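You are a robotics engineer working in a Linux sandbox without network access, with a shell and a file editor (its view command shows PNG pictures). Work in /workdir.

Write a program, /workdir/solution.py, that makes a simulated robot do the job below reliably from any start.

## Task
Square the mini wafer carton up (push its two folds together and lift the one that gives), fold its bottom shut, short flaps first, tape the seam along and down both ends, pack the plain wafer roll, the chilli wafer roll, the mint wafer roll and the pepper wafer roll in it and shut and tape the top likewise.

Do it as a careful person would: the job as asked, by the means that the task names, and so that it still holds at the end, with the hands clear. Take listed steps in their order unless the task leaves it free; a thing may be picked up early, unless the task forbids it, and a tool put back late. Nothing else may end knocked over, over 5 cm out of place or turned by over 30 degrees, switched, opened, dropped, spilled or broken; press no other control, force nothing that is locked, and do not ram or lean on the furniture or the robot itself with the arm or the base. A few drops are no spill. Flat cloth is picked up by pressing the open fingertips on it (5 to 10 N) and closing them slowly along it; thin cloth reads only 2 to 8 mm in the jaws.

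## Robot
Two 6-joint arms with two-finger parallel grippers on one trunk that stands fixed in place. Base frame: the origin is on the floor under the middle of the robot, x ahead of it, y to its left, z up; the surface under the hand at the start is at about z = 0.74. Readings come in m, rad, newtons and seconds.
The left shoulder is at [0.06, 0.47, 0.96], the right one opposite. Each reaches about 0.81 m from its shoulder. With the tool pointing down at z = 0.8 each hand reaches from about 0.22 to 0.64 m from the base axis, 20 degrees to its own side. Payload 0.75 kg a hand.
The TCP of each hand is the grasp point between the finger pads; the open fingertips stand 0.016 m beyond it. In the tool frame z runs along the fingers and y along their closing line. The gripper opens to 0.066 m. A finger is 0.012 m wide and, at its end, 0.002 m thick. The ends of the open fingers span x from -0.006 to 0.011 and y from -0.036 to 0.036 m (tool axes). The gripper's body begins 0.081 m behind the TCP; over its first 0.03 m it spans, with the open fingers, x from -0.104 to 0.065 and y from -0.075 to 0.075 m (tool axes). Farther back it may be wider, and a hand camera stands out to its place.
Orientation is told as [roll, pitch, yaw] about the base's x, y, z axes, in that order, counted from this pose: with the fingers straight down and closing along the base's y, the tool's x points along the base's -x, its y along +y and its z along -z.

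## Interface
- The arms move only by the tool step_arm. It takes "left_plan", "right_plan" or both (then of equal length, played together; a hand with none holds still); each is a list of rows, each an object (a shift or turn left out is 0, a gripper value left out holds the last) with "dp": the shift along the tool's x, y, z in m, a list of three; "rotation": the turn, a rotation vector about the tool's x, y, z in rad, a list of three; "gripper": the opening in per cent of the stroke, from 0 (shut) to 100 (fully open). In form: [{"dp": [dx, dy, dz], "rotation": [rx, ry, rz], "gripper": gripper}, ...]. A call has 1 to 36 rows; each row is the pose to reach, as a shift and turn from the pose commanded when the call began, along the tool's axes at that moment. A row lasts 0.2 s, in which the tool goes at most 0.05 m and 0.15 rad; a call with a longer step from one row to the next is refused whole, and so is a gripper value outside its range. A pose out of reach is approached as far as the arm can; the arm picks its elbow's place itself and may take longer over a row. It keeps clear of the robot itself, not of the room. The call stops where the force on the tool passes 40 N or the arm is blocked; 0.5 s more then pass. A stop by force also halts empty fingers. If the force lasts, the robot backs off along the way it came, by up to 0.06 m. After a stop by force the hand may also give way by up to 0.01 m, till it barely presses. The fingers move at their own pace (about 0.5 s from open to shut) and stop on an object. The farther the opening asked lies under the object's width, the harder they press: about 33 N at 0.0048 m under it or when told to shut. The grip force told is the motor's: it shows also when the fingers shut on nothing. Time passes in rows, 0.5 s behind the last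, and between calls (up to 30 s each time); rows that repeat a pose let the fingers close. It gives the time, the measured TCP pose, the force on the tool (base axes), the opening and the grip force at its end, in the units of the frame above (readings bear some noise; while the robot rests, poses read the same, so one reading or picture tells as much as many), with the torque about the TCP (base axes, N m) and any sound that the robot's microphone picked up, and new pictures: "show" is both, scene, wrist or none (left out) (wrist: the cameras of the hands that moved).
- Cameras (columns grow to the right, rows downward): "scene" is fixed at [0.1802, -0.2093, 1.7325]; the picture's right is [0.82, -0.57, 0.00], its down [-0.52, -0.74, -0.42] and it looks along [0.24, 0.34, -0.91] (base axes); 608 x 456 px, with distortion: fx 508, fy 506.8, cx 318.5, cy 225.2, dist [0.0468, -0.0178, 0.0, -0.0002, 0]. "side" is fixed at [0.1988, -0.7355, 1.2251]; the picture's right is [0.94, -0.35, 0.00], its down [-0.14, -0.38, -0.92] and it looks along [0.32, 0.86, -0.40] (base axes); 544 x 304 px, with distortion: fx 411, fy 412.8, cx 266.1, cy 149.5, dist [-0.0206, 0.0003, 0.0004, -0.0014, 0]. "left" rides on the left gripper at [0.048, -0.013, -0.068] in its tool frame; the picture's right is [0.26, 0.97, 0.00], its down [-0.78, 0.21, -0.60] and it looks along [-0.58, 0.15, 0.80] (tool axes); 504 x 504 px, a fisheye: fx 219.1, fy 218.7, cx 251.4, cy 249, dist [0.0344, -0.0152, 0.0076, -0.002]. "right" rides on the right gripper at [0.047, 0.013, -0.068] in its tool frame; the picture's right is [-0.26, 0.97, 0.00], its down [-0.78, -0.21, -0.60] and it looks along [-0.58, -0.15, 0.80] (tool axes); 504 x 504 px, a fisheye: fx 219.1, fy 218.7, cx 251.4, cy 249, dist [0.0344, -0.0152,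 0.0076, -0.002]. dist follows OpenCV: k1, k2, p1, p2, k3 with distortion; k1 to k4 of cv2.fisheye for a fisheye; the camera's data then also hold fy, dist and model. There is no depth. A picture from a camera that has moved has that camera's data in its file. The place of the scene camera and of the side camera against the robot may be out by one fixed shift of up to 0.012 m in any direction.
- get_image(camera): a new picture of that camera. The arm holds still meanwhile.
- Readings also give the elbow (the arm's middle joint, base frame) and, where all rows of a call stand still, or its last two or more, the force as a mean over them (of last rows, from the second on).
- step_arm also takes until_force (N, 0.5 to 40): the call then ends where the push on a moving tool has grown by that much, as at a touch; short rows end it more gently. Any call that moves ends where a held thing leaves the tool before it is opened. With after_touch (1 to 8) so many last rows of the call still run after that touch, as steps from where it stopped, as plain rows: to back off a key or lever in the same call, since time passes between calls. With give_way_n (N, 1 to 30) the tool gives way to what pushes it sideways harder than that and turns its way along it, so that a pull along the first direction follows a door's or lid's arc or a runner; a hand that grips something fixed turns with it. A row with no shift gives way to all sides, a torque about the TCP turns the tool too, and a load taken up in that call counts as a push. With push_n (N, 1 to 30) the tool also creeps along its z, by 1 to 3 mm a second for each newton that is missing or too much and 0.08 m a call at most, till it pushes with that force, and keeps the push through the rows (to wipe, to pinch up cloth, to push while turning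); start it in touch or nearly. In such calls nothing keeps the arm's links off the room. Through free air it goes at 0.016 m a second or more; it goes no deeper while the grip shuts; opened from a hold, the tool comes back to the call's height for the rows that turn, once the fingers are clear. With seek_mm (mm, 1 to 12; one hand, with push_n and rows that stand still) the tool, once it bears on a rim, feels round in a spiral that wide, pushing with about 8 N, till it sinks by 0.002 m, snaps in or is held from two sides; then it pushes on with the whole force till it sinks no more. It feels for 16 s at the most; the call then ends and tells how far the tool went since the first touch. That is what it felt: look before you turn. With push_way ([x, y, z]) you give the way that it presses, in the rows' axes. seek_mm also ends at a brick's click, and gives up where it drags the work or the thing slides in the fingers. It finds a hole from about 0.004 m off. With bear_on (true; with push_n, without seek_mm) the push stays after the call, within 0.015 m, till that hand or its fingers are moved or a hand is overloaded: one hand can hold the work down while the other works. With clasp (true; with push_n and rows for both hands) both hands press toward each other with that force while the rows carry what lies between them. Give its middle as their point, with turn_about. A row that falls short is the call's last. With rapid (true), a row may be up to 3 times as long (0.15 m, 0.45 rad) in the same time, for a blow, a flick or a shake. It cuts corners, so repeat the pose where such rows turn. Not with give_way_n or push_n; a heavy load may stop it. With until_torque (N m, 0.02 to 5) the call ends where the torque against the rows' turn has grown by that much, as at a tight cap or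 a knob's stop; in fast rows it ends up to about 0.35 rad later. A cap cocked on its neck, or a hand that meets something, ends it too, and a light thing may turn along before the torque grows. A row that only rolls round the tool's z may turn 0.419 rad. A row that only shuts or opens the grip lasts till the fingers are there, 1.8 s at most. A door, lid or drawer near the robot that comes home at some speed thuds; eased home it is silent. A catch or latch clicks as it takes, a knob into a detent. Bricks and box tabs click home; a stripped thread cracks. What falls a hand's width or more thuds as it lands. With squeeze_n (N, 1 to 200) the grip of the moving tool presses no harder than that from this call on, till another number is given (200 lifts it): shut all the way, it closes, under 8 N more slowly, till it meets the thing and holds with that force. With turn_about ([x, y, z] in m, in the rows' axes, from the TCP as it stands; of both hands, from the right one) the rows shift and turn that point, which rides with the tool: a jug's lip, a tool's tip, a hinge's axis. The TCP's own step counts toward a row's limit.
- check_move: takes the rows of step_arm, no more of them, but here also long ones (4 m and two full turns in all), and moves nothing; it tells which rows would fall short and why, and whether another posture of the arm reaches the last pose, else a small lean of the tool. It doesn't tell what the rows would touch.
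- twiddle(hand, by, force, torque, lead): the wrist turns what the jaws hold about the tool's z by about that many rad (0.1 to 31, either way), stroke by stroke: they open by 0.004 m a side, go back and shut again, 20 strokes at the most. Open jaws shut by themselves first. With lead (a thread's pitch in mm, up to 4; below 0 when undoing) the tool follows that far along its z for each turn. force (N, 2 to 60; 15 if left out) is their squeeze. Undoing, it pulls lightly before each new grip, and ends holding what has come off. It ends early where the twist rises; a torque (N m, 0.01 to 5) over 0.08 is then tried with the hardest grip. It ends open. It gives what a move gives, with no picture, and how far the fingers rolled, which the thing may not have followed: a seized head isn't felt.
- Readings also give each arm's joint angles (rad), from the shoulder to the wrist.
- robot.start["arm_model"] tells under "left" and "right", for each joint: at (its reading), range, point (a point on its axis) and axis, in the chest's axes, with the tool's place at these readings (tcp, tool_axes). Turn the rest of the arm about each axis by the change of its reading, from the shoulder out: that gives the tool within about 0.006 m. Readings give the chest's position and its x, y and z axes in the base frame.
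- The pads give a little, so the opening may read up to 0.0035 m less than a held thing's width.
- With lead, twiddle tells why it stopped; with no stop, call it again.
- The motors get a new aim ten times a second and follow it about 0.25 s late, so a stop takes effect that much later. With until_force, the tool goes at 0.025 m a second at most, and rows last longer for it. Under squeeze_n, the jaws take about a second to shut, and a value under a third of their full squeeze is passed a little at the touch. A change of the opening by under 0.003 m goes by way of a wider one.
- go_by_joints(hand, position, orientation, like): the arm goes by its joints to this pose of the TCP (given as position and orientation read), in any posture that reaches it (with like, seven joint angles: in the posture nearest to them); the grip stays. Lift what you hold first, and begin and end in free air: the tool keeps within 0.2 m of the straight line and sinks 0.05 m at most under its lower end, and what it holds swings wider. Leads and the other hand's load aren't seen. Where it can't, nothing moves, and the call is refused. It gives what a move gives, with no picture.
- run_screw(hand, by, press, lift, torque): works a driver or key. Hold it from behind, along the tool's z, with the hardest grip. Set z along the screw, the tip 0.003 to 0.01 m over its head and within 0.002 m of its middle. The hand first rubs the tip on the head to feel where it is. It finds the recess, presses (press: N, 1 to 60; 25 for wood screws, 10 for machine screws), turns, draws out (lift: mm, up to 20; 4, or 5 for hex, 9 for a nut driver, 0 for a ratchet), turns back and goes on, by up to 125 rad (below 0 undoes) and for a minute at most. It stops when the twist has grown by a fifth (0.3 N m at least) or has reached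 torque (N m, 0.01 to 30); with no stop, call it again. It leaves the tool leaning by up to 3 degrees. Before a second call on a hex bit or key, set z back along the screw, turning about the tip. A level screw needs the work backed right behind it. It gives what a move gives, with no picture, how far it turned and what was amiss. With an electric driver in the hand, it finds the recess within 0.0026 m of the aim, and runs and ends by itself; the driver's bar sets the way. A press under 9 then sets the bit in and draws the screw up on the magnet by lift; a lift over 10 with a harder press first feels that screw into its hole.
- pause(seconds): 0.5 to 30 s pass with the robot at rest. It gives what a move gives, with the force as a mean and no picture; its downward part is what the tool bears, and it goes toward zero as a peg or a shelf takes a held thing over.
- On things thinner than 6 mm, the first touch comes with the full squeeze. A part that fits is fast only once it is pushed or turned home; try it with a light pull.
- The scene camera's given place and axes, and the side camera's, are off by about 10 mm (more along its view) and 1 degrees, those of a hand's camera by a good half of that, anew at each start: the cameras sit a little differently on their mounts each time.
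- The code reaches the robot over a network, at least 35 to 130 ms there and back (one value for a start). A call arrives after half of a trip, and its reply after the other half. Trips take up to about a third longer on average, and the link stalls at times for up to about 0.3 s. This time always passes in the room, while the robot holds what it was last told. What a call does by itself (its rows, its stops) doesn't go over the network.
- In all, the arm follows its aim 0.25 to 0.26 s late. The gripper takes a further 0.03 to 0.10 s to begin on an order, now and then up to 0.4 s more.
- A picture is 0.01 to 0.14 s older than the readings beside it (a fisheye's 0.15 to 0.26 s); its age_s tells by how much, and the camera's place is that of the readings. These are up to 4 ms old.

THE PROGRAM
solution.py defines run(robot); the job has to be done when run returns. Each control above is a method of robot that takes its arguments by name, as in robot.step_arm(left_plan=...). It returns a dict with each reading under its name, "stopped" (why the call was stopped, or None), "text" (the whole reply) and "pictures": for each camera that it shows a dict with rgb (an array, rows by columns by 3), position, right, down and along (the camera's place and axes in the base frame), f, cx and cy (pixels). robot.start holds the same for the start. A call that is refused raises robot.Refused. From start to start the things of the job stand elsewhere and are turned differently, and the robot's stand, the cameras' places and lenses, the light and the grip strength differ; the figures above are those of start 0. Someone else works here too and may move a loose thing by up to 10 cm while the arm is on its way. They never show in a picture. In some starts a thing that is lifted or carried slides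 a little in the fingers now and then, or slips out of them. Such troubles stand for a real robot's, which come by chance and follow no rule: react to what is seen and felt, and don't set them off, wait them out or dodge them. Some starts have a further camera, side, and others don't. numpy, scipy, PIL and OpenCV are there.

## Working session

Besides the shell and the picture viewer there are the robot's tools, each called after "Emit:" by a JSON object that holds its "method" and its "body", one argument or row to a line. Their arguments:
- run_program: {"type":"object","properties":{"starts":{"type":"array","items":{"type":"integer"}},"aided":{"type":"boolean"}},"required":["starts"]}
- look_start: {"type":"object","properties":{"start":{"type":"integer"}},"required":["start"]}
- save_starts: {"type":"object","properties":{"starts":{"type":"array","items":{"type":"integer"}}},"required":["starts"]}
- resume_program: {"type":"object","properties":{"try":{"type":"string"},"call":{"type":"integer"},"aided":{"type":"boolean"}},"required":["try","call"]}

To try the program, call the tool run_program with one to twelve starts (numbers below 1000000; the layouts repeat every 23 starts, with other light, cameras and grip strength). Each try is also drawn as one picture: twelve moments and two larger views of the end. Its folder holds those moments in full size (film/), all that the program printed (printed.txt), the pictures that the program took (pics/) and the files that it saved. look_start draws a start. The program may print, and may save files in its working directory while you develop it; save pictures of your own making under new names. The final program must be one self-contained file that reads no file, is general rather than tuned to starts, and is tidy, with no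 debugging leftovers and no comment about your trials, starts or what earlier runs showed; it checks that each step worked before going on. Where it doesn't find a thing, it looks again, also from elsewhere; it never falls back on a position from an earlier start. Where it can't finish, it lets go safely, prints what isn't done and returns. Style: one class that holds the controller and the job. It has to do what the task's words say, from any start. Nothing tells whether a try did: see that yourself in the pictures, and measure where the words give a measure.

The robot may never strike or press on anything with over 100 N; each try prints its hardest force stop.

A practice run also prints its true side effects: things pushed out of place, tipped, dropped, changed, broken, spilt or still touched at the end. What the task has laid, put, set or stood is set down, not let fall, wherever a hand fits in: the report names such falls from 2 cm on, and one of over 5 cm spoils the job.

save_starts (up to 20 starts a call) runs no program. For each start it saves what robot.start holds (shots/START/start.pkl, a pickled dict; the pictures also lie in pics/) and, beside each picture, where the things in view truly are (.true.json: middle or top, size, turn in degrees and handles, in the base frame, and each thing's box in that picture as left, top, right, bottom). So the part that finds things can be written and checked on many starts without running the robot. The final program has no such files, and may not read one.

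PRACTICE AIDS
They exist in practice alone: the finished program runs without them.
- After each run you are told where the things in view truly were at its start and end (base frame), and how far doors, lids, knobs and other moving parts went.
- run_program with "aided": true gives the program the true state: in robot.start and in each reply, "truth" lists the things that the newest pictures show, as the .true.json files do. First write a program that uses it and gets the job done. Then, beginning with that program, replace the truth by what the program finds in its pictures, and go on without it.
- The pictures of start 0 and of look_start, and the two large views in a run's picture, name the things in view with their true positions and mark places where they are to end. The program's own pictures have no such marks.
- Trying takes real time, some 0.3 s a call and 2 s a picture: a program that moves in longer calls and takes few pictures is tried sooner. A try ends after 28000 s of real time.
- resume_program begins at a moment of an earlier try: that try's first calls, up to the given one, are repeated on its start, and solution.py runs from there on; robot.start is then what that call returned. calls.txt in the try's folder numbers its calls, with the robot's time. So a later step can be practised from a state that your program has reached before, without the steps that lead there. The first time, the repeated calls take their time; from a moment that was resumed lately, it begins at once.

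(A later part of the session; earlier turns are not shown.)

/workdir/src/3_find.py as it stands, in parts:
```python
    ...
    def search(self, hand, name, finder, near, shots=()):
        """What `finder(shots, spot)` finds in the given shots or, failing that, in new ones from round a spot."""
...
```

```bash
cd /workdir; f=runs/119_start164/moves.txt; awk -F'[# ]' '($2>=626 && $2<=640)||($2>=716 && $2<=730)||($2>=755 && $2<=761)||($2>=965 && $2<=982)' $f | grep -v retreat | cut -c1-125;  awk -F'[# ]' '($2>=620 && $2<=642)||($2>=712 && $2<=760)||($2>=960 && $2<=1010)' runs/119_start164/notes.txt | cut -c1-70
```

```text
#626 turn_box |l 390,200,913 e=-0,1,1 F=0,-0,-3 g=0/21 |r 391,-119,913 e=1,-1,0 F=-0,0,-2 g=0/21 
#627 travel |l 409,197,988 e=2,-0,0 F=0,0,-1 g=66/0 |r 412,-115,985 e=0,0,1 F=-1,0,-2 g=66/0 
#630 travel |l 300,419,1034 e=-0,-1,0 F=3,-1,2 g=66/0 
#631 travel |r 574,-332,945 e=-1,-3,-2 F=-6,-0,-2 g=66/0 
#633 travel |r 445,-311,916 e=-2,1,-1 F=4,1,-0 g=0/19 
#634 slide_gun |r 446,-311,862 e=-1,1,-0 F=1,0,1 g=0/20 
#635 slide_gun |r 441,-313,846 e=-5,-1,-1 F=-5,-2,24 g=0/19 
#636 slide_gun |r 463,-386,834 e=-6,-3,-13 F=-4,0,1 g=0/20 
#637 slide_gun |r 470,-386,950 e=0,-3,3 F=-1,-0,-2 g=0/19 
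#638 travel |r 597,-404,946 e=-0,-3,-2 F=-7,-0,-2 g=66/0 
#640 travel |r 450,-314,922 e=-1,0,-1 F=5,2,0 g=0/21 
#716 travel |r 527,-461,1002 e=-1,-0,-2 F=-6,1,-2 g=66/0 
#718 travel |r 367,-460,1005 e=-1,0,1 F=3,-0,1 g=66/0 
#720 travel |r 398,-310,1002 e=0,0,-1 F=-2,-1,0 g=66/0 
#722 travel |r 583,-438,1037 e=-0,-2,-1 F=-3,-1,-1 g=66/0 
#724 travel |r 604,-213,992 e=-1,3,-4 F=-6,-2,-2 g=66/0 
#726 travel |r 301,-420,1035 e=1,-0,1 F=2,1,1 g=66/0 
#727 travel |l 209,49,914 e=1,-1,1 F=0,2,0 g=0/21 |r 455,-151,912 e=2,-1,-1 F=-5,-2,-1 g=0/21 
#730 turn_box |l 215,45,802 e=-21,18,6 F=-1,0,1 g=0/21 |r 446,-147,796 e=21,-20,-0 F=1,1,1 g=0/21 
#755 travel |l 205,48,913 e=0,-2,0 F=-0,2,-0 g=0/21 |r 454,-142,911 e=-2,2,-1 F=-2,-1,-1 g=0/20 
#758 turn_box |l 213,44,804 e=-21,18,8 F=0,-1,2 g=0/21 |r 447,-137,794 e=21,-16,-2 F=2,1,2 g=0/20 
#759 turn_box |l 260,-0,800 e=-25,22,5 F=-2,4,1 g=0/21 |r 499,-187,771 e=18,-21,-24 F=-5,-2,1 g=0/19 
#760 turn_box |l 231,20,919 e=0,0,0 F=0,-1,-3 g=0/21 |r 533,-205,889 e=0,0,0 F=-0,-1,-2 g=0/20 
#965 travel |r 366,-453,1003 e=-1,0,-0 F=3,-0,1 g=66/0 
#967 travel |r 393,-303,1003 e=-4,0,-0 F=-3,-1,-1 g=66/0 
#969 travel |r 582,-430,1034 e=-0,-1,-3 F=-5,-0,-1 g=66/0 
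#971 travel |r 603,-208,992 e=-1,0,-4 F=-6,-3,-2 g=66/0 
#973 travel |r 297,-522,1003 e=-0,1,-0 F=3,-0,1 g=66/0 
#975 travel |r 395,-34,1005 e=-2,-1,1 F=-4,-5,-3 g=66/0 
#977 travel |r 298,-421,1033 e=-2,-1,-1 F=3,1,1 g=66/0 
#978 travel |l 259,9,912 e=-1,1,-1 F=-0,3,-0 g=0/21 |r 511,-186,911 e=-1,-1,-2 F=-5,-3,-1 g=0/19 
#981 turn_box |l 268,3,794 e=0,0,0 F=2,-4,-3 g=0/22 |r 519,-176,846 e=0,0,0 F=-4,-2,-0 g=14/0  STOP stopped in row 8 (right h
#623 approach 0.001 0.975
#629 box 379,42 yaw 91 roll 90 sh 90 fl 52,52,87,87 fit 1.00,0.45 || w
#632 fit_gun 0.979 0.568 -0.274 -162.704 -90
#639 fit_gun 0.752 0.564 -0.272 -159.564 90
#712 box 330,-50 yaw 141 roll 90 sh 90 fl 51,52,87,87 fit 1.00 || wall
#725 fit_gun 0.776 0.675 -0.339 143.729 90
#729 approach 0.002 0.922
#741 box 330,-47 yaw 142 roll 90 sh 90 fl 51,51,87,87 fit 1.00,1.00 ||
#744 fit_gun 0.979 0.713 -0.307 109.697 0
#753 fit_gun 0.993 0.361 -0.437 26.410 0
#757 approach 0.002 0.924
#964 fit_gun 0.687 0.562 -0.138 -61.143 180
#972 fit_gun 0.728 0.529 -0.170 -45.079 180
#980 approach 0.001 0.980
#992 box 385,-88 yaw 143 roll 90 sh 90 fl 52,44,87,87 fit 0.87,0.99 ||
#997 fit_gun 0.699 0.576 -0.133 -61.552 180
#1005 fit_gun 0.749 0.542 -0.164 -45.573 180
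```

```bash
cd /workdir; sed -n '92,115p' src/5_shut.py; grep -n "patch(\|search(\|fit_roll(" src/*.py | cut -c1-170; python - <<'E'
import glob,re,numpy as np,collections
m=collections.defaultdict(list)
for f in glob.glob('/workdir/runs/11[2-5]_start*/moves.txt'):
    if 'start165' in f: continue
    for l in open(f):
        for e in re.findall(r'e=(\S+)',l): m[l.split()[1]].append(round(np.linalg.norm([float(x) for x in e.split(',')])))
print({k:sorted(v)[-2:] for k,v in m.items()})
v=[float(l.split()[2]) for f in glob.glob('/workdir/runs/11[2-5]_start*/notes.txt') for l in open(f) if 'fit_gun' in l and not re.search('start16[457]',f)]
print(len(v),sorted(v)[:14])
E
```

```text
    def turn_box(self, x, y, yaw, pinch):
        """Take the standing carton between two fingertips, aimed `pinch` into its ends, and slide it round on the
        table. For a long reach, the hands lean farther toward their shoulders."""
        def leaning(stretch, hand, x, y, yaw, out, up):
            bearing, lean = 90 + (yaw - 90) * ({'left': 0.8, 'right': 0.45}[hand] - 0.35 * stretch), 27 + 22 * stretch
            axes = frame(-heading(bearing) * SIDE[hand] * sin(lean) - Z * cos(lean), -Z * SIDE[hand])
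            return tip_at(np.array([x, y, self.box['z'] + up]) + heading(yaw) * SIDE[hand] * (END + out), axes, 0)

        def row(hand, *key):
            rows = [leaning(stretch, hand, *key) for stretch in np.linspace(0, 1, 41)]
            return next((row for row in rows if np.linalg.norm(self.wrist(hand, row)) < 0.585), rows[-1])

        self.approach_box(lambda hand: row(hand, self.box['x'], self.box['y'], self.box['yaw'], 0.035, 0.13))
        start, end = [self.box[key] for key in PLACE], [x, y, yaw]
        self.expect({'x': x, 'y': y, 'yaw': yaw}, {})
        self.sweep(row, [start + [0.035, 0.13], start + [0.025, 0.013], start + [-pinch, 0.013]], 5)
        self.sweep(row, [start + [-pinch, 0.013], end + [-pinch, 0.013]], 18, hold=2)
        self.sweep(row, [end + [-pinch, 0.013], end + [0.025, 0.016], end + [0.035, 0.13]], 4)
        self.find_box()
src/3_find.py:149:    def patch(self, shots, colour, size, near, radius):
src/3_find.py:231:        handle = self.patch(shots, 'red', (0.126, 0.033), np.array([*near[:2], TABLE + 0.035]), 0.33)
src/3_find.py:243:    def fit_roll(self, shots, name, near, radius=0.3):
src/3_find.py:244:        return self.patch(shots, name, (0.102, 0.052), np.array([*near[:2], TABLE + ROLL_RADIUS]), radius)
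src/3_find.py:246:    def search(self, hand, name, finder, near, shots=()):
src/3_find.py:257:        self.rolls[name] = self.search('left', f'{name} roll', lambda s, spot: self.fit_roll(s, name, spot),
src/3_find.py:263:        label, yaw = self.search('right', 'carton', lambda s, spot: self.patch(s, 'label', (0.235, 0.07), spot, 0.33),
src/3_find.py:267:        self.gun = self.gun_place = self.search('right', 'tape gun', self.fit_gun, right, shots)
src/6_tape.py:20:        self.gun = self.search('right', 'tape gun', self.fit_gun, origin + axes[:, 0] * 0.05)
src/7_pack.py:131:            found = self.fit_roll(shots, name, centre, 0.14)
{'travel': [11, 11], 'slide_flat': [9, 9], 'square_up': [44, 45], 'clasp': [4, 4], 'carry': [12, 12], 'unclasp': [5, 5], 'crease_short_flaps': [8, 8], 'shut_flaps': [12, 12], 'turn_box': [23, 23], 'grasp_gun': [4, 4], 'take_gun': [5, 5], 'hold_seam': [8, 8], 'tape_first_end': [8, 8], 'tape_along': [11, 14], 'hold_edge': [7, 7], 'tape_last_end': [10, 11], 'roll_down': [20, 22], 'cut_tape': [8, 10], 'tape_seam': [5, 5], 'lay_gun': [5, 5], 'let_go': [8, 9], 'take_roll': [6, 6], 'lay_roll': [7, 9], 'make_room': [5, 5], 'retreat': [17, 17], 'return_roll': [2, 2], 'recover_gun': [1, 2]}
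148 [0.835, 0.849, 0.864, 0.87, 0.883, 0.894, 0.897, 0.902, 0.903, 0.903, 0.903, 0.911, 0.913, 0.915]
```

```bash
cd /workdir; wc -l src/*.py; cat src/0_head.py src/1_motion.py
```

```text
  213 src/0_head.py
  231 src/1_motion.py
  197 src/2_vision.py
  285 src/3_find.py
  180 src/4_square.py
  111 src/5_shut.py
  337 src/6_tape.py
  145 src/7_pack.py
  119 src/8_job.py
 1818 total
"""Square up the mini wafer carton, shut and tape its bottom, pack four rolls, shut and tape its top.

Lengths are in metres, forces in newtons, joint angles in radians and all other angles in degrees.
A pose is (position, axes); a row of a motion is (position, axes, jaw gap or None).
"""
import contextlib
import math

import cv2
import numpy as np
from scipy import sparse
from scipy.spatial.transform import Rotation

X, Y, Z = np.eye(3)
HANDS = ('left', 'right')
SIDE = {'left': 1, 'right': -1}
TABLE = 0.74
DECK, DECK_TOP = 0.165, 0.835

# The arms; the left one mirrors the right one.
SHOULDER = np.array([0.06, -0.47, 0.96])
MIRROR = np.diag([1.0, -1.0, 1.0])
TOOL_DOWN = np.diag([-1.0, 1.0, -1.0])
UPPER_ARM, FOREARM, HAND, ELBOW_BEND = 0.3059, 0.3, 0.1997, 0.1974
JOINT_LOW = np.array([-3.054, -1.815, 0.035, -3.054, -1.832, -3.054])
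JOINT_HIGH = np.array([3.054, 1.221, 3.106, 3.054, 2.199, 3.054])
JOINT_STIFFNESS = np.array([150.0, 230.0, 220.0, 55.0, 75.0, 10.0])
STROKE, TIP = 0.066, 0.016
FINGER = np.array([(x, y, 0.019) for x in (-0.006, 0.004) for y in (-0.002, 0.005)]
                  + [(x, y, -0.06) for x in (-0.028, 0.028) for y in (-0.001, 0.034)])
HAND_HULL = np.array(
    [(0, y, TIP) for y in (-0.035, 0, 0.035)] + [(x, y, -0.035) for x in (-0.012, 0.012) for y in (-0.048, 0.048)]
    + [(x, y, z) for x in (-0.028, 0.028) for y in (-0.075, -0.03, 0.03, 0.075) for z in (-0.081, -0.111)]
    + [(x, y, z) for x in (-0.104, -0.065) for y in (-0.022, 0.022) for z in (-0.096, -0.13)]
    + [(0.065, y, -0.066) for y in (-0.025, 0.025)]
    + [(x, y, -0.2) for x in (-0.035, 0.035) for y in (-0.035, 0.035)])
CALIBRATION_POSTURES = np.array([
    (-0.07, 0.44, 1.82, 1.02, 1.16, -1.89), (1.33, -0.23, 2.15, -0.96, 0.85, -2.74),
    (1.52, 0.97, 0.56, -0.65, 1.82, -0.33), (1.36, -0.01, 2.26, -1.29, 0.82, 0.33),
    (0.84, 1.03, 0.50, 0.61, 1.59, 1.85), (-0.01, 0.05, 2.11, 1.01, 1.28, 2.09),
    (0.85, 0.20, 1.45, 0.30, 1.15, 0.60)])

# Where to look for a thing, ahead and inward of its last place, and from which reach, lean and bearing.
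SEARCH_VIEWS = ((0, 0, 0.25, 10, 0), (0.08, 0, 0.33, 10, 0), (-0.08, 0, 0.33, 10, 0), (-0.05, 0.15, 0.33, 10, 0),
                (0.3, 0, 0.38, 35, 70), (0.22, 0.28, 0.33, 25, 30), (-0.15, -0.07, 0.33, 10, 0),
                (-0.05, 0.42, 0.33, 10, 0))

# The carton: inner length and width, flap length, the card's thickness, and the hinges' heights over its middle.
LENGTH, WIDTH, FLAP, CARD = 0.24, 0.145, 0.073, 0.0036
LONG_HINGE, SHORT_HINGE = 0.041, 0.037
END = LENGTH / 2 + CARD
RIM, FLAT = 0.002, 10
FLAPS, PLACE = ('near', 'far', 'left', 'right'), ('x', 'y', 'yaw')
CLOSING_SITE, PACKING_SITE = (0.366, -0.05), (0.366, 0.015)
TAPING_SITE, TURNING_SITE = (0.383, -0.094, 144), (0.385, -0.04, 90)
ASIDE_SITES = (0.37, 0.04, 150), (0.39, 0.04, 90), (0.42, -0.06, 90)
ROLLS, ROLL_RADIUS = ('plain', 'chilli', 'mint', 'pepper'), 0.025

# Colours: the range of hue, and the saturations at which a pixel begins to count and counts in full.
COLOURS = {'card': (24, 100, 0.12, 0.26), 'red': (-30, 24, 0.14, 0.3), 'label': (26, 48, 0.45, 0.6),
           'plain': (50, 95, 0.55, 0.8), 'chilli': (-15, 24, 0.5, 0.9),
           'mint': (110, 175, 0.25, 0.55), 'pepper': (190, 260, 0.22, 0.45)}


def sin(angle):
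    return math.sin(math.radians(angle))


def cos(angle):
    return math.cos(math.radians(angle))


def unit(vector):
    return np.asarray(vector, float) / np.linalg.norm(vector)


def heading(angle):
    return np.array([cos(angle), sin(angle), 0.0])


def rotation(vector):
    return Rotation.from_rotvec(vector).as_matrix()


def rotation_vector(matrix):
    return Rotation.from_matrix(matrix).as_rotvec()


def turn(axis, angle):
    return rotation(unit(axis) * math.radians(angle))


def about_y(radians):
    c, s = math.cos(radians), math.sin(radians)
    return np.array([[c, 0, s], [0, 1, 0], [-s, 0, c]])


def about_z(radians):
    c, s = math.cos(radians), math.sin(radians)
    return np.array([[c, -s, 0], [s, c, 0], [0, 0, 1]])


def frame(along, x):
    """Tool axes with the fingers pointing `along` and the tool's x as near to `x` as can be."""
    along = unit(along)
    x = unit(x - along * (x @ along))
    return np.column_stack([x, np.cross(along, x), along])


def tip_at(point, axes, gap=None):
    return point - axes[:, 2] * TIP, axes, gap


def hand_outline(row):
    """Points on the backs of a hand's fingers and round its body."""
    position, axes, gap = row
    backs = [(x, side * (gap / 2 + 0.002 + 0.27 * back), TIP - back)
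             for x in (-0.012, 0.012) for side in (-1, 1) for back in np.linspace(0, 0.08, 9)]
    return position + np.vstack([backs, HAND_HULL[7:]]) @ axes.T


def between(start, end, count):
    """`count` evenly spaced poses after `start`, the last one at `end`."""
    swing = rotation_vector(end[1] @ start[1].T)
    return [(start[0] + (end[0] - start[0]) * k / count, rotation(swing * k / count) @ start[1])
            for k in range(1, count + 1)]


def distance(a, b):
    """The shift (m) and the turn (rad) between two poses."""
    return np.linalg.norm(a[0] - b[0]), np.linalg.norm(rotation_vector(a[1] @ b[1].T))


def forward(hand, q):
    elbow = SHOULDER + about_z(q[0]) @ about_y(q[1] + ELBOW_BEND)[:, 2] * UPPER_ARM
    forearm = about_z(q[0]) @ about_y(q[1] + q[2])
    axes = forearm @ about_z(q[3]) @ about_y(q[4]) @ about_z(q[5])
    position = elbow + forearm[:, 2] * FOREARM + axes[:, 2] * HAND
    return (MIRROR @ position, MIRROR @ axes @ MIRROR) if hand == 'left' else (position, axes)


def inverse(hand, pose, near=None):
    """The joint angles for a pose (those nearest to `near`, if given), or None beyond the arm's length."""
    position, axes = (MIRROR @ pose[0], MIRROR @ pose[1] @ MIRROR) if hand == 'left' else pose[:2]
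    wrist = position - axes[:, 2] * HAND - SHOULDER
    bend = (wrist @ wrist - UPPER_ARM ** 2 - FOREARM ** 2) / (2 * UPPER_ARM * FOREARM)
    if abs(bend) > 1:
        return None
    elbow, waist = math.acos(bend), math.atan2(wrist[1], wrist[0])
    shoulder = (math.atan2(math.hypot(wrist[0], wrist[1]), wrist[2])
                - math.atan2(FOREARM * math.sin(elbow), UPPER_ARM + FOREARM * bend))
    rest = (about_z(waist) @ about_y(shoulder + elbow)).T @ axes
    q = np.array([waist, shoulder - ELBOW_BEND, elbow + ELBOW_BEND, math.atan2(rest[1, 2], rest[0, 2]),
                  math.acos(np.clip(rest[2, 2], -1, 1)), math.atan2(rest[2, 1], -rest[2, 0])])
    if near is None:
        return q
    options = np.array([q, q * [1, 1, 1, 1, -1, 1] + [0, 0, 0, math.pi, 0, math.pi]])
    options = near + (options - near + math.pi) % math.tau - math.pi
    return options[np.abs(options - near).sum(axis=1).argmin()]


def jacobian(hand, q):
    position, axes = forward(hand, q)
    columns = []
    for nudge in np.eye(6) * 1e-5:
        moved, turned = forward(hand, q + nudge)
        spin = turned @ axes.T
        columns.append([*(moved - position), spin[2, 1], spin[0, 2], spin[1, 0]])
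    return np.array(columns).T / 1e-5


def joint_lag(q, way):
    """How far the soft joints come to rest behind their command, having last moved `way` (-1 to 1)."""
    lever = UPPER_ARM * math.sin(q[1] + ELBOW_BEND) + 0.6 * FOREARM * math.sin(q[1] + q[2]) + 0.01
    rising = np.array([3.2, 1.2 - 14 * lever, 3.4, 3.0, 3.5, 3.3])
    falling = np.array([-2.9, -15 - 82 * lever, -13.6, -3.0, -3.7, -3.3])
    return (rising + falling + way * (rising - falling)) / 2000


def ramp(values, low, high):
    return np.clip((values - low) / (high - low), 0, 1)


def slab(centre, *half_edges):
    """The corners of a block."""
    corners = np.array([centre], float)
    for edge in half_edges:
        corners = np.vstack([corners + edge, corners - edge])
    return corners


def disc(centre, first, second, half_height):
    """Points round both rims of a cylinder."""
    angles = np.linspace(0, math.tau, 24, endpoint=False)[:, None]
    rim = centre + np.cos(angles) * first + np.sin(angles) * second
    return np.vstack([rim + half_height, rim - half_height])


# The tape gun in its own frame: handle, roll, hub and the tape's run to the roller.
GUN_PARTS = [(slab((X + Y) * 0.001, X * 0.065, Y * 0.0105, Z * 0.015), 'red'),
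             (disc(np.array([0.125, 0.0275, 0]), X * 0.054, Y * 0.054, Z * 0.025), 'card'),
             (disc(np.array([0.125, 0.0275, 0.025]), X * 0.0355, Y * 0.0355, Z * 0.001), 'red'),
             (slab(np.array([0.198, 0.003, 0]), np.array([0.024, -0.046, 0]), Z * 0.025), 'card')]
# Seen from its other side, it also shows the hub's back and a grey plate.
GUN_BACK = [(GUN_PARTS[2][0] * [1, 1, -1], 'red'),
            (np.array([(x, y, -0.028) for x, y in ((0.049, 0.039), (0.154, 0.039), (0.234, -0.027), (0.229, -0.038),
                                                   (0.049, -0.016))]), None)]
# How it can rest on the table (height, pitch, roll): face up, face down, and on either edge.
GUN_RESTS = (0.029, 0, 0), (0.021, -4, 180), (0.034, -21, -90), (0.017, -7, 90)
ROLLER, ROLLER_RADIUS = np.array([0.23, -0.03, 0]), 0.015
GUN_GRASP, GUN_MIDDLE, GUN_WEIGHT = 0.04, 0.089, 3.4


class CartonJob:
    """The arms' controller, the vision and the job. A step that fails raises RuntimeError."""

    def __init__(self, robot):
        self.robot = robot
        self.reply = robot.start
        self.offset = {hand: np.zeros(6) for hand in HANDS}
        self.sent, self.aim, self.joints, self.way, self.push, self.anchored = {}, {}, {}, {}, {}, {}
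        self.told_mount = {}
        for hand in HANDS:
            self.take_over(hand)
            position, axes = self.read_pose(hand)
            place, view = self.told_camera(robot.start['pictures'][hand])
            self.told_mount[hand] = axes.T @ (place - position), axes.T @ view
        self.mount = dict(self.told_mount)
        self.white = {}
        self.load = {hand: np.zeros((0, 3)) for hand in HANDS}
        self.sounds = ''
        self.leaflet_foot = 0.62
        self.box, self.outcomes = None, []
        self.put_down = {}
        self.gun = self.gun_place = self.held = None
        self.gun_taken = self.strip_laid = False
        self.rolls, self.packed, self.misses = {}, {}, []
        self.long_flaps_set = False
        self.taped = set()
        self.squarings = self.strips = 0

    # ------------------------------------------------------------------ moving the arms

    def read_pose(self, hand):
        axes = Rotation.from_euler('xyz', self.reply[hand + '_orientation']).as_matrix() @ TOOL_DOWN
        return np.array(self.reply[hand + '_position']), axes

    def read_joints(self, hand):
        return np.delete(np.array(self.reply[hand + '_joint angles']), 2)

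    def pose(self, hand):
        """Where the tool truly is."""
        return forward(hand, self.read_joints(hand) + self.offset[hand])

    def tip(self, hand):
        position, axes = self.pose(hand)
        return position + axes[:, 2] * TIP

    def gap(self, hand):
        return self.reply[hand + '_finger_gap']

    def holding(self, hand):
        return len(self.load[hand]) > 0

    def take_over(self, hand):
        """Go on from where the arm stands; its command is unknown until it next goes by its joints."""
        self.sent[hand], self.aim[hand] = self.read_pose(hand), self.pose(hand)
        self.joints[hand] = self.read_joints(hand)
        self.way[hand], self.push[hand], self.anchored[hand] = np.zeros(6), np.zeros(3), False

    def solve(self, hand, pose, near=None, margin=0.0):
        """The joint readings that truly put the tool at a pose, or None if it is out of reach."""
        q = inverse(hand, pose, None if near is None else near + self.offset[hand])
        if q is None:
            return None
        q = q - self.offset[hand]
        return q if min((q - JOINT_LOW).min(), (JOINT_HIGH - q).min()) >= margin else None

    @staticmethod
    def wrist(hand, row):
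        """The way from the shoulder to the wrist."""
        return row[0] - row[1][:, 2] * HAND - SHOULDER * [1, -SIDE[hand], 1]

    def leeway(self, hand, rows):
        """How far the joints keep from their limits through some rows; minus infinity where the arm can't follow."""
        postures = [self.solve(hand, row) for row in rows]
        if any(q is None for q in postures) or np.abs(np.diff(postures, axis=0)).max() > 1.5:
            return -np.inf
        return min((postures - JOINT_LOW).min(), (JOINT_HIGH - postures).min(), np.abs(postures)[:, 4].min())

    def call(self, control, **arguments):
        try:
            self.reply = getattr(self.robot, control)(**arguments)
        except self.robot.Refused as refusal:
            raise RuntimeError(f'the robot refused a move ({refusal})') from refusal
        self.sounds += ' '.join(line for line in self.reply['text'].split('\n') if 'heard' in line)

    def commands(self, hand, track, push, rise):
        """For each row: the command that makes up for the joints' lag and adds the push, and the arm's state."""
        q, way, rows = self.joints[hand], self.way[hand], []
        for k, row in enumerate(track):
            goal = self.solve(hand, row, q)
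            if goal is None or np.abs(goal - q).max() > 0.8:
                raise RuntimeError(f'the {hand} arm does not reach {np.round(row[0], 3)}')
            way, q = np.clip(way + (goal - q) / 0.002, -1, 1), goal
            force = self.push[hand] + (push - self.push[hand]) * min(1, (k + 1) / rise)
            give = jacobian(hand, q)[:3].T @ force / JOINT_STIFFNESS if force.any() else 0
            rows.append((forward(hand, q + joint_lag(q, way) + give), row[:2], q, way, row[2]))
        return rows

    def play(self, tracks, push=None, rise=None, hold=1, **options):
        """Run one list of rows for each hand. `push` (a force for each hand) builds up over `rise` rows and stays."""
        count = max(map(len, tracks.values()))
        push = {hand: np.array((push or {}).get(hand, self.push[hand]), float) for hand in tracks}
        plans = {hand: self.commands(hand, track + track[-1:] * (count + hold - len(track)), push[hand], rise or count)
                 for hand, track in tracks.items()}
        rows, last = [], dict(self.sent)
        for k in range(count + hold):
            spans = np.array([distance(last[hand], plan[k][0]) for hand, plan in plans.items()])
            pieces = max(1, math.ceil((spans / (0.049, 0.147)).max()))
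            lines = {hand: between(last[hand], plan[k][0], pieces) for hand, plan in plans.items()}
            rows += [{hand: (lines[hand][j], *plans[hand][k][1:]) for hand in plans} for j in range(pieces)]
            last = {hand: plan[k][0] for hand, plan in plans.items()}
        self.push.update(push)
        for first in range(0, len(rows), 36):
            chunk, arguments = rows[first:first + 36], dict(options)
            for hand in plans:
                position, axes = self.sent[hand]
                arguments[hand + '_plan'] = [
                    {'dp': (axes.T @ (command[0] - position)).tolist(),
                     'rotation': rotation_vector(axes.T @ command[1]).tolist(),
                     **({} if gap is None else {'gripper': float(np.clip(100 * gap / STROKE, 0, 100))})}
                    for command, *_, gap in (row[hand] for row in chunk)]
            self.call('step_arm', **arguments)
            for hand in plans:
                self.sent[hand], self.aim[hand], self.joints[hand], self.way[hand] = chunk[-1][hand][:4]
            short = any(distance(self.read_pose(hand), self.sent[hand])[0] > 0.04 and not push[hand].any()
                        for hand in plans)
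            if self.reply['stopped'] or short:
                for hand in HANDS:
                    self.take_over(hand)
                raise RuntimeError(self.reply['stopped'] or 'an arm has fallen short of its aim')

    def move(self, goals, speed=0.025, spin=0.1, rows=1, **options):
        """Straight lines through one row, or a list of rows, for each hand; `speed` and `spin` are per row."""
        goals = {hand: goal if isinstance(goal, list) else [goal] for hand, goal in goals.items()}
        tracks, last = {hand: [] for hand in goals}, dict(self.aim)
        for k in range(max(map(len, goals.values()))):
            leg = {hand: goal[min(k, len(goal) - 1)] for hand, goal in goals.items()}
            spans = np.array([distance(last[hand], row) for hand, row in leg.items()])
            count = max(rows, math.ceil((spans / (speed, spin)).max() - 1e-6))
            for hand, row in leg.items():
                tracks[hand] += [(*pose, row[2]) for pose in between(last[hand], row, count)]
            last = leg
        self.play(tracks, **options)

    def shift(self, shifts, **options):
        self.move({hand: (self.aim[hand][0] + by, self.aim[hand][1], None) for hand, by in shifts.items()}, **options)

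    def sweep(self, row_at, keys, rows, hands=HANDS, **options):
        """Follow `row_at(hand, *key)` while the key glides through `keys`, in `rows` rows from each to the next."""
        keys = np.array(keys, float)
        steps = [a + (b - a) * k / rows for a, b in zip(keys, keys[1:]) for k in range(1, rows + 1)]
        self.play({hand: [row_at(hand, *key) for key in [keys[0]] + steps] for hand in hands}, **options)

    def grip(self, hand, gap, **options):
        self.play({hand: [(*self.aim[hand], gap)]}, hold=3, **options)

    def let_go(self, hand, gap):
        self.load[hand] = np.zeros((0, 3))
        self.grip(hand, gap, squeeze_n=200)

    def press(self, push, rows=4):
        self.play({hand: [(*self.aim[hand], None)] * rows for hand in push}, push=push, hold=2)

    def release(self, shifts, **options):
        self.shift(shifts, push=dict.fromkeys(shifts, np.zeros(3)), rise=1, **options)

    def clearance(self, hand, pose):
        """How far a hand and its load keep from the table's things, the deck, the leaflet and the other hand."""
        points = pose[0] + np.vstack([HAND_HULL, self.load[hand]]) @ pose[1].T
        x, _, z = points.T
        other = self.aim['left' if hand == 'right' else 'right']
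        room = [z - 0.8, np.maximum(x - DECK, z - DECK_TOP),
                (self.leaflet_foot - x) * sin(60) + (z - TABLE) * cos(60),
                np.linalg.norm(points - other[0] + other[1][:, 2] * 0.08, axis=1) - 0.11]
        return np.array([part.min() for part in room] + [self.apart(self.box, points) if self.box else 1])

    def route(self, hand, goal):
        """Joint postures that lead to the goal's through free air."""
        start = self.joints[hand]

        def room(q):
            return self.clearance(hand, forward(hand, q + self.offset[hand]))

        def free(a, b):
            needed = np.minimum(0.025, np.minimum(room(a), room(b)) - 0.003)
            shares = np.linspace(0, 1, 3 + int(np.abs(b - a).max() / 0.05))[1:-1]
            return all((room(a + (b - a) * share) >= needed).all() for share in shares)

        def raised(q, height):
            position, axes = forward(hand, q + self.offset[hand])
            lifted = self.solve(hand, (position + Z * height, axes), q, 0.02)
            return q - [0, 2 * height, 0, 0, 0, 0] if lifted is None else lifted

        rest = self.solve(hand, self.rest_pose(hand))
        detours = [[]] + [[raised(start, a), raised(goal, b)][(a == 0):2 - (b == 0)] for a, b in (
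            (0, 0.05), (0.05, 0), (0.05, 0.05), (0, 0.11), (0.11, 0), (0.11, 0.11), (0.18, 0.18))]
        detours += [[rest]] + [[raised(start, height), rest, raised(goal, height)] for height in (0.08, 0.2)]
        for detour in detours:
            stops = [start, *detour, goal]
            if all(free(a, b) for a, b in zip(stops, stops[1:])):
                return stops
        raise RuntimeError(f'the {hand} arm finds no free way')

    def travel(self, goals, hold=1):
        """Go through free air to a row for each hand."""
        tracks = {}
        for hand, row in goals.items():
            goal = self.solve(hand, row)
            if goal is None:
                raise RuntimeError(f'the {hand} arm does not reach {np.round(row[0], 3)}')
            stops, tracks[hand] = self.route(hand, goal), []
            for a, b in zip(stops, stops[1:]):
                shift, swing = distance(forward(hand, a), forward(hand, b))
                count = math.ceil(max(shift / 0.04, swing / 0.13, np.abs(b - a).max() / 0.17, 1))
                tracks[hand] += [(*forward(hand, a + (b - a) * k / count + self.offset[hand]), row[2])
                                 for k in range(1, count + 1)]
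        self.play(tracks, push={hand: self.push[hand] * self.holding(hand) for hand in goals}, hold=hold)
        for hand in goals:
            if not self.anchored[hand]:
                q = self.joints[hand]
                position, axes = self.sent[hand] = forward(hand, q + joint_lag(q, self.way[hand]))
                self.call('go_by_joints', hand=hand, position=position.tolist(), like=np.insert(q, 2, 0).tolist(),
                          orientation=Rotation.from_matrix(axes @ TOOL_DOWN).as_euler('xyz').tolist())
                self.anchored[hand] = not self.reply['stopped']

    @staticmethod
    def rest_pose(hand, gap=None):
        return np.array([0.3, SIDE[hand] * 0.42, 1.05]), TOOL_DOWN, gap

    def park(self, *hands):
        self.travel({hand: self.rest_pose(hand, STROKE) for hand in hands})
```

```bash
cd /workdir; cat src/3_find.py
```

```text
    # ------------------------------------------------------------------ finding the things

    @staticmethod
    def box_frame(box):
        """The carton's middle and its axes: along it, from its near to its far wall, and toward its lower flaps."""
        along = heading(box['yaw'])
        across = turn(along, box['roll']) @ Z
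        height = box['z'] if box['roll'] else TABLE + CARD + WIDTH / 2 * sin(box['shear'])
        return np.array([box['x'], box['y'], height]), np.column_stack([along, across, np.cross(along, across)])

    def box_walls(self, box):
        """For each wall: its middle, the way along it and the way out of the carton."""
        centre, axes = self.box_frame(box)
        along, slant = axes[:, 0], axes[:, 1] * sin(box['shear']) - axes[:, 0] * cos(box['shear'])
        walls = {}
        for name, reach, edge in (('near', -slant * WIDTH, along), ('far', slant * WIDTH, along),
                                  ('left', along * LENGTH, slant), ('right', -along * LENGTH, slant)):
            out = unit(reach - edge * (reach @ edge))
            walls[name] = centre + (reach + out * CARD) / 2, edge, out
        return walls

    def box_slabs(self, box):
        down, slabs = self.box_frame(box)[1][:, 2], []
        for name, (middle, edge, out) in self.box_walls(box).items():
            half, hinge = (WIDTH / 2, SHORT_HINGE) if name in HANDS else (LENGTH / 2, LONG_HINGE)
            slabs.append(slab(middle, edge * half, out * CARD / 2, down * hinge))
            for way, angle in ((-down, box[name]), (down, box['lower'])):
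                flap = way * cos(angle) - out * sin(angle)
                slabs.append(slab(middle + way * hinge + flap * FLAP / 2, edge * (half - 0.003), flap * FLAP / 2,
                                  np.cross(edge, flap) * CARD / 2))
        return slabs

    def apart(self, box, points):
        """How far some points keep from the block that a carton takes up."""
        centre, axes = self.box_frame(box)
        corners, local = (np.vstack(self.box_slabs(box)) - centre) @ axes, (points - centre) @ axes
        return np.maximum(corners.min(axis=0) - local, local - corners.max(axis=0)).max(axis=1).min()

    @staticmethod
    def gun_frame(gun):
        """The middle of the gun's handle and its axes: toward the nose, toward the roll and along the roll's axle."""
        axes = turn(Z, gun['yaw']) @ turn(Y, gun['pitch']) @ turn(X, gun['roll'])
        return np.array([gun['x'], gun['y'], gun['z']]), axes

    def gun_parts(self, gun, parts=GUN_PARTS):
        origin, axes = self.gun_frame(gun)
        return [(origin + part @ axes.T, colour) for part, colour in parts]

    def lying_gun(self, gun):
        return self.gun_parts(gun, GUN_PARTS + GUN_BACK if gun['roll'] else GUN_PARTS)

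    def tints(self, shot, points):
        """Hue and saturation at a grid of points, and where the picture is light enough to tell them."""
        rgb = self.sample(shot, points)
        red, yellow = np.moveaxis(-np.diff(np.log(rgb + 8.0), axis=-1) - self.white[shot['hand']], -1, 0)
        saturation = np.hypot(red, yellow)
        lit = (rgb.max(axis=-1) > np.where(saturation > 0.2, 20, 52)).astype(np.uint8)
        lit = cv2.erode(cv2.dilate(lit, np.ones((3, 3), np.uint8)), np.ones((5, 5), np.uint8))
        return np.degrees(np.arctan2(yellow, red)), saturation, lit

    def shares(self, shot, points, colours):
        """How much of each colour a grid of points shows, and where no other thing is in the way."""
        hue, saturation, lit = self.tints(shot, points)
        shares = []
        for colour in colours:
            low, high, pale, full = COLOURS[colour]
            shares.append(((hue - low) % 360 < high - low) * ramp(saturation, pale, full))
        shares = np.stack(shares, axis=-1).astype(np.float32)
        foreign = ((saturation > 0.3) & (shares.max(axis=-1) == 0)).astype(np.uint8)
        return shares, lit * (1 - cv2.dilate(foreign, np.ones((3, 3), np.uint8))).astype(np.float32)

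    def fit(self, shots, parts_of, guess, spread, sizes=(60, 120, 240), needed=0.05):
        """Fit a model's outline to the shots. `parts_of(state)` lists convex parts with their colours, and `spread`
        tells how far the free entries of the state may be off. Gives the state and the share of the outline that fits,
        which counts for less unless one shot shows the `needed` share of that outline."""
        state, names = dict(guess), list(spread)
        prior = np.array([spread[name] for name in names])
        colours = sorted({colour for _, colour in parts_of(state) if colour})

        def corners(candidate):
            return np.vstack([part for part, _ in parts_of(candidate)])

        def smooth(image):
            return cv2.GaussianBlur(image, (0, 0), 1.6).reshape(*image.shape[:2], -1)

        def mended(image):
            block = np.ones((len(image) // 100 * 2 + 1,) * 2)
            return cv2.morphologyEx(image, cv2.MORPH_CLOSE, block).reshape(image.shape)

        def nearness(part, colour, place):
            if colour:
                return -np.linalg.norm(part.mean(axis=0) - place)
            return math.copysign(math.inf, np.linalg.det(place - part[:3]))

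        def drawn(candidate, place, axes, focal, size):
            canvas = np.zeros((3 * size, 3 * size, 3), np.uint8)
            for part, colour in sorted(parts_of(candidate), key=lambda pair: nearness(*pair, place)):
                local = (part - place) @ axes
                spots = (local[:, :2] / np.maximum(local[:, 2:], 0.03) * focal + size / 2) * 3 + 1
                cv2.fillConvexPoly(canvas, cv2.convexHull(np.round(spots * 16).astype(np.int32)),
                                   [255 * (colour == other) for other in colours], shift=4)
            small = cv2.resize(mended(canvas), (size, size), interpolation=cv2.INTER_AREA)
            return smooth(small[..., :len(colours)].astype(np.float32) / 255)

        for size in sizes:
            points = corners(state)
            centre = (points.max(axis=0) + points.min(axis=0)) / 2
            radius = np.linalg.norm(points - centre, axis=1).max() * (1.1 + 20 / size)
            nudges = [2 * radius / size / np.abs(corners({**state, name: state[name] + 1e-4}) - points).max() * 1e-4
                      for name in names]
            views = []
            for shot in shots:
                place = self.camera(shot)[0]
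                axes, focal = frame(centre - place, X), size / 2 * np.linalg.norm(centre - place) / radius
                fine = 480 // size
                step = axes[:, :2].T / focal / fine
                rays = self.grid(place + axes[:, 2] - step.sum(axis=0) * (240 + (fine - 1) / 2), *step, 480, 480)
                shares, known = self.shares(shot, rays, colours)
                shares, known = (cv2.resize(image, (size, size), interpolation=cv2.INTER_AREA)
                                 for image in (mended(shares) * known[..., None], known))
                known = smooth(known)
                views.append(((place, axes, focal, size), smooth(shares) / (known + 1e-3), ramp(known, 0.6, 0.95)))
            for _ in range(6):
                normal = np.diag(np.append(prior, 0.5) ** -2)
                slope = np.append([guess[name] - state[name] for name in names] / prior ** 2, 0)
                fitting = shown = covered = 1e-9
                for view, seen, known in views:
                    model = drawn(state, *view)
                    band = (model > 0.03) & (model < 0.97)
                    miss, edge = (seen - model)[band], (model * (1 - model))[band]
                    columns = [((drawn({**state, name: state[name] + nudge}, *view)
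                                 - drawn({**state, name: state[name] - nudge}, *view)) / (2 * nudge))[band]
                               for name, nudge in zip(names, nudges)] + [edge]
                    weight = (known * (0.02 + smooth(seen * (1 - seen))))[band] / (1 + (miss / 0.35) ** 2)
                    columns = np.array(columns)
                    normal += columns * weight @ columns.T * 20
                    slope += columns @ (weight * miss) * 20
                    outline = np.broadcast_to(known, band.shape)[band] * (edge > 0.2)
                    fitting, shown = fitting + outline @ (np.abs(miss) < 0.45), shown + outline.sum()
                    covered = max(covered, outline.sum() / (1 + (edge > 0.2).sum()))
                steps = np.linalg.solve(normal, slope)[:-1] / nudges
                for name, nudge, change in zip(names, nudges, np.clip(steps, -3, 3)):
                    state[name] += change * nudge
                if np.abs(steps).max() < 0.1:
                    break
        return state, fitting / shown * min(1, covered / needed)

    def patch(self, shots, colour, size, near, radius):
        """The middle and heading of the patch of a colour that best fits `size` on the level of `near`, or None."""
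        count = int(radius * 1000)
        points = self.grid(near - (X + Y) * radius, X * 0.002, Y * 0.002, count, count)
        found, seen = 0, 1e-6
        for shot in shots:
            toward = self.camera(shot)[0] - points
            weight = self.tints(shot, points)[2] * (toward[..., 2] / np.linalg.norm(toward, axis=-1)) ** 8
            found, seen = found + self.shares(shot, points, [colour])[0][..., 0] * weight, seen + weight
        mask = cv2.medianBlur(((found / seen > 0.5) & (points[..., 0] > DECK + 0.015)).astype(np.uint8), 3)
        pieces = cv2.findContours(mask, cv2.RETR_EXTERNAL, cv2.CHAIN_APPROX_SIMPLE)[0]
        pieces = sorted((piece for piece in pieces if cv2.contourArea(piece) > 20), key=cv2.contourArea, reverse=True)
        best, least = None, 0.03
        for group in pieces[:6]:
            for piece in pieces:
                joined = np.vstack([group, piece])
                if (np.sort(cv2.minAreaRect(joined)[1])[::-1] * 0.002 < np.array(size) + 0.015).all():
                    group = joined
            middle, sides, angle = cv2.minAreaRect(group)
            misfit = np.linalg.norm(np.sort(sides)[::-1] * 0.002 - size)
            if misfit < least:
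                least = misfit
                best = points[0, 0] + np.append(middle, 0) * 0.002, (angle + 90 * (sides[1] > sides[0])) % 180
        return best

    def box_parts(self, box):
        return [(corners, 'card') for corners in self.box_slabs(box)]

    def fit_box(self, shots, guesses):
        """The carton as it fits the shots from one of the guesses, or from beside them; None if nothing fits."""
        best, most = None, 0.74
        for shift in [0 * X] + [heading(angle) * 0.07 for angle in range(0, 360, 60)]:
            for guess in guesses:
                spread = {'x': 0.05, 'y': 0.05, 'yaw': 15}
                if guess['lower'] == 0 and guess['shear'] > 10:
                    spread['shear'] = 15
                spread.update({flap: 15 for flap in ('near', 'far') if 10 < guess[flap] < 90})
                guess = {**guess, 'x': guess['x'] + shift[0], 'y': guess['y'] + shift[1]}
                box, fitting = self.fit(shots, self.box_parts, guess, spread)
                if fitting > most:
                    best, most = box, fitting
            if most > 0.82:
                break
        return best

    def expect(self, *changes):
        """Note what may become of the carton, the likeliest first."""
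        self.outcomes = [{**self.box, **change} for change in changes]

    def find_box(self, hands=HANDS):
        """Look at the carton, and tell which of the expected outcomes has come about."""
        hands, guesses = [hand for hand in hands if not self.holding(hand)], self.outcomes or [self.box]
        self.box = guesses[0]
        for bearing, reach in ((0, 0.34), (25, 0.38), (-25, 0.38)):
            box = self.fit_box(self.look(hands, self.box_frame(self.box)[0], reach, 35, bearing), guesses)
            if box:
                self.box, self.outcomes = box, []
                return
        raise RuntimeError('the carton is not to be made out')

    def approach_box(self, row_of, hands=HANDS):
        """Bring the hands to `row_of(hand)` by the carton, and see from there that it has not been moved: it has to
        show where it is known to be, or just as it showed before it was found anew."""
        eyes = [hand for hand in hands if not self.holding(hand)] or [hand for hand in HANDS if hand not in hands]
        shown, fitted = self.box, 1
        for _ in range(4):
            self.travel({hand: row_of(hand) for hand in hands})
            box, fitting = self.fit([self.snap(hand) for hand in eyes], self.box_parts, self.box,
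                                    {'x': 0.02, 'y': 0.02, 'yaw': 5})
            moved = min(np.abs(np.vstack(self.box_slabs(box)) - np.vstack(self.box_slabs(other))).max()
                        for other in (self.box, shown))
            self.note('approach', moved, fitting)
            if moved < 0.013 and fitting > min(0.7, fitted - 0.05):
                return
            shown, fitted, site = box, fitting, [self.box[key] for key in PLACE]
            self.find_box()
            if any(map(self.holding, HANDS)) and not self.stands_at(*site):
                break
        raise RuntimeError('the carton does not stay in its place')

    def fit_gun(self, shots, near):
        """The gun as it lies on the table, either side up, or None."""
        handle = self.patch(shots, 'red', (0.126, 0.033), np.array([*near[:2], TABLE + 0.035]), 0.33)
        if not handle:
            return None
        (x, y, _), yaw = handle
        spread = {'x': 0.02, 'y': 0.02, 'yaw': 8}
        guesses = [dict(x=x, y=y, z=TABLE + z, yaw=(yaw + back + 180) % 360 - 180, pitch=pitch, roll=roll)
                   for back in (0, 180) for z, pitch, roll in GUN_RESTS]
        fits = [self.fit(shots, self.lying_gun, guess, spread, (60, 120), 0.7) for guess in guesses]
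        gun, fitting = self.fit(shots, self.lying_gun, max(fits, key=lambda fit: fit[1])[0], spread, (240,), 0.7)
        self.note('fit_gun', fitting, gun['x'], gun['y'], gun['yaw'], gun['roll'])
        return gun if fitting > 0.75 else None

    def fit_roll(self, shots, name, near, radius=0.3):
        return self.patch(shots, name, (0.102, 0.052), np.array([*near[:2], TABLE + ROLL_RADIUS]), radius)

    def search(self, hand, name, finder, near, shots=()):
        """What `finder(shots, spot)` finds in the given shots or, failing that, in new ones from round a spot."""
        found = shots and finder(shots, near)
        for ahead, inward, *view in SEARCH_VIEWS:
            spot = near + X * ahead - Y * SIDE[hand] * inward
            found = found or finder(self.look([hand], spot, *view), spot)
        if not found:
            raise RuntimeError(f'the {name} is nowhere to be seen')
        return found

    def find_roll(self, name, near, shots):
        self.rolls[name] = self.search('left', f'{name} roll', lambda s, spot: self.fit_roll(s, name, spot),
                                       near, shots)

    def survey(self, shots):
        """Find the flat carton, the gun and the rolls."""
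        middle, right, left = (np.array([0.42, y, TABLE + 0.012]) for y in (0, -0.36, 0.3))
        label, yaw = self.search('right', 'carton', lambda s, spot: self.patch(s, 'label', (0.235, 0.07), spot, 0.33),
                                 middle, shots)
        x, y, _ = label + heading(yaw) * WIDTH / 2
        self.box = dict(x=x, y=y, z=TABLE, yaw=yaw, roll=0, shear=2, lower=0, **dict.fromkeys(FLAPS, 0))
        self.gun = self.gun_place = self.search('right', 'tape gun', self.fit_gun, right, shots)
        for name in ROLLS:
            self.find_roll(name, left, shots)
        self.find_box()

    def room(self, points, but=None):
        """How far points keep from the gun and from the rolls on the table, `but` one."""
        bars = [(middle - heading(yaw) * 0.033, middle + heading(yaw) * 0.033, 0.029, 0.05)
                for name, (middle, yaw) in self.rolls.items() if name != but and name not in self.packed]
        origin, axes = self.gun_frame(self.gun)
        bars += [(origin + axes[:, :2] @ a, origin + axes[:, :2] @ b, radius, height) for a, b, radius, height in (
            ((-0.058, 0), (0.07, 0), 0.013, 0.046), ((0.124, 0.028), (0.126, 0.028), 0.054, 0.058),
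            ((0.17, 0), (0.229, -0.031), 0.02, 0.056))]
        least = np.inf
        for start, end, radius, height in bars:
            offsets, run = (points - start)[:, :2], (end - start)[:2]
            aside = np.linalg.norm(offsets - np.outer(np.clip(offsets @ run / (run @ run), 0, 1), run), axis=1)
            least = min(least, np.maximum(aside - radius, points[:, 2] - TABLE - height).min())
        return least
```

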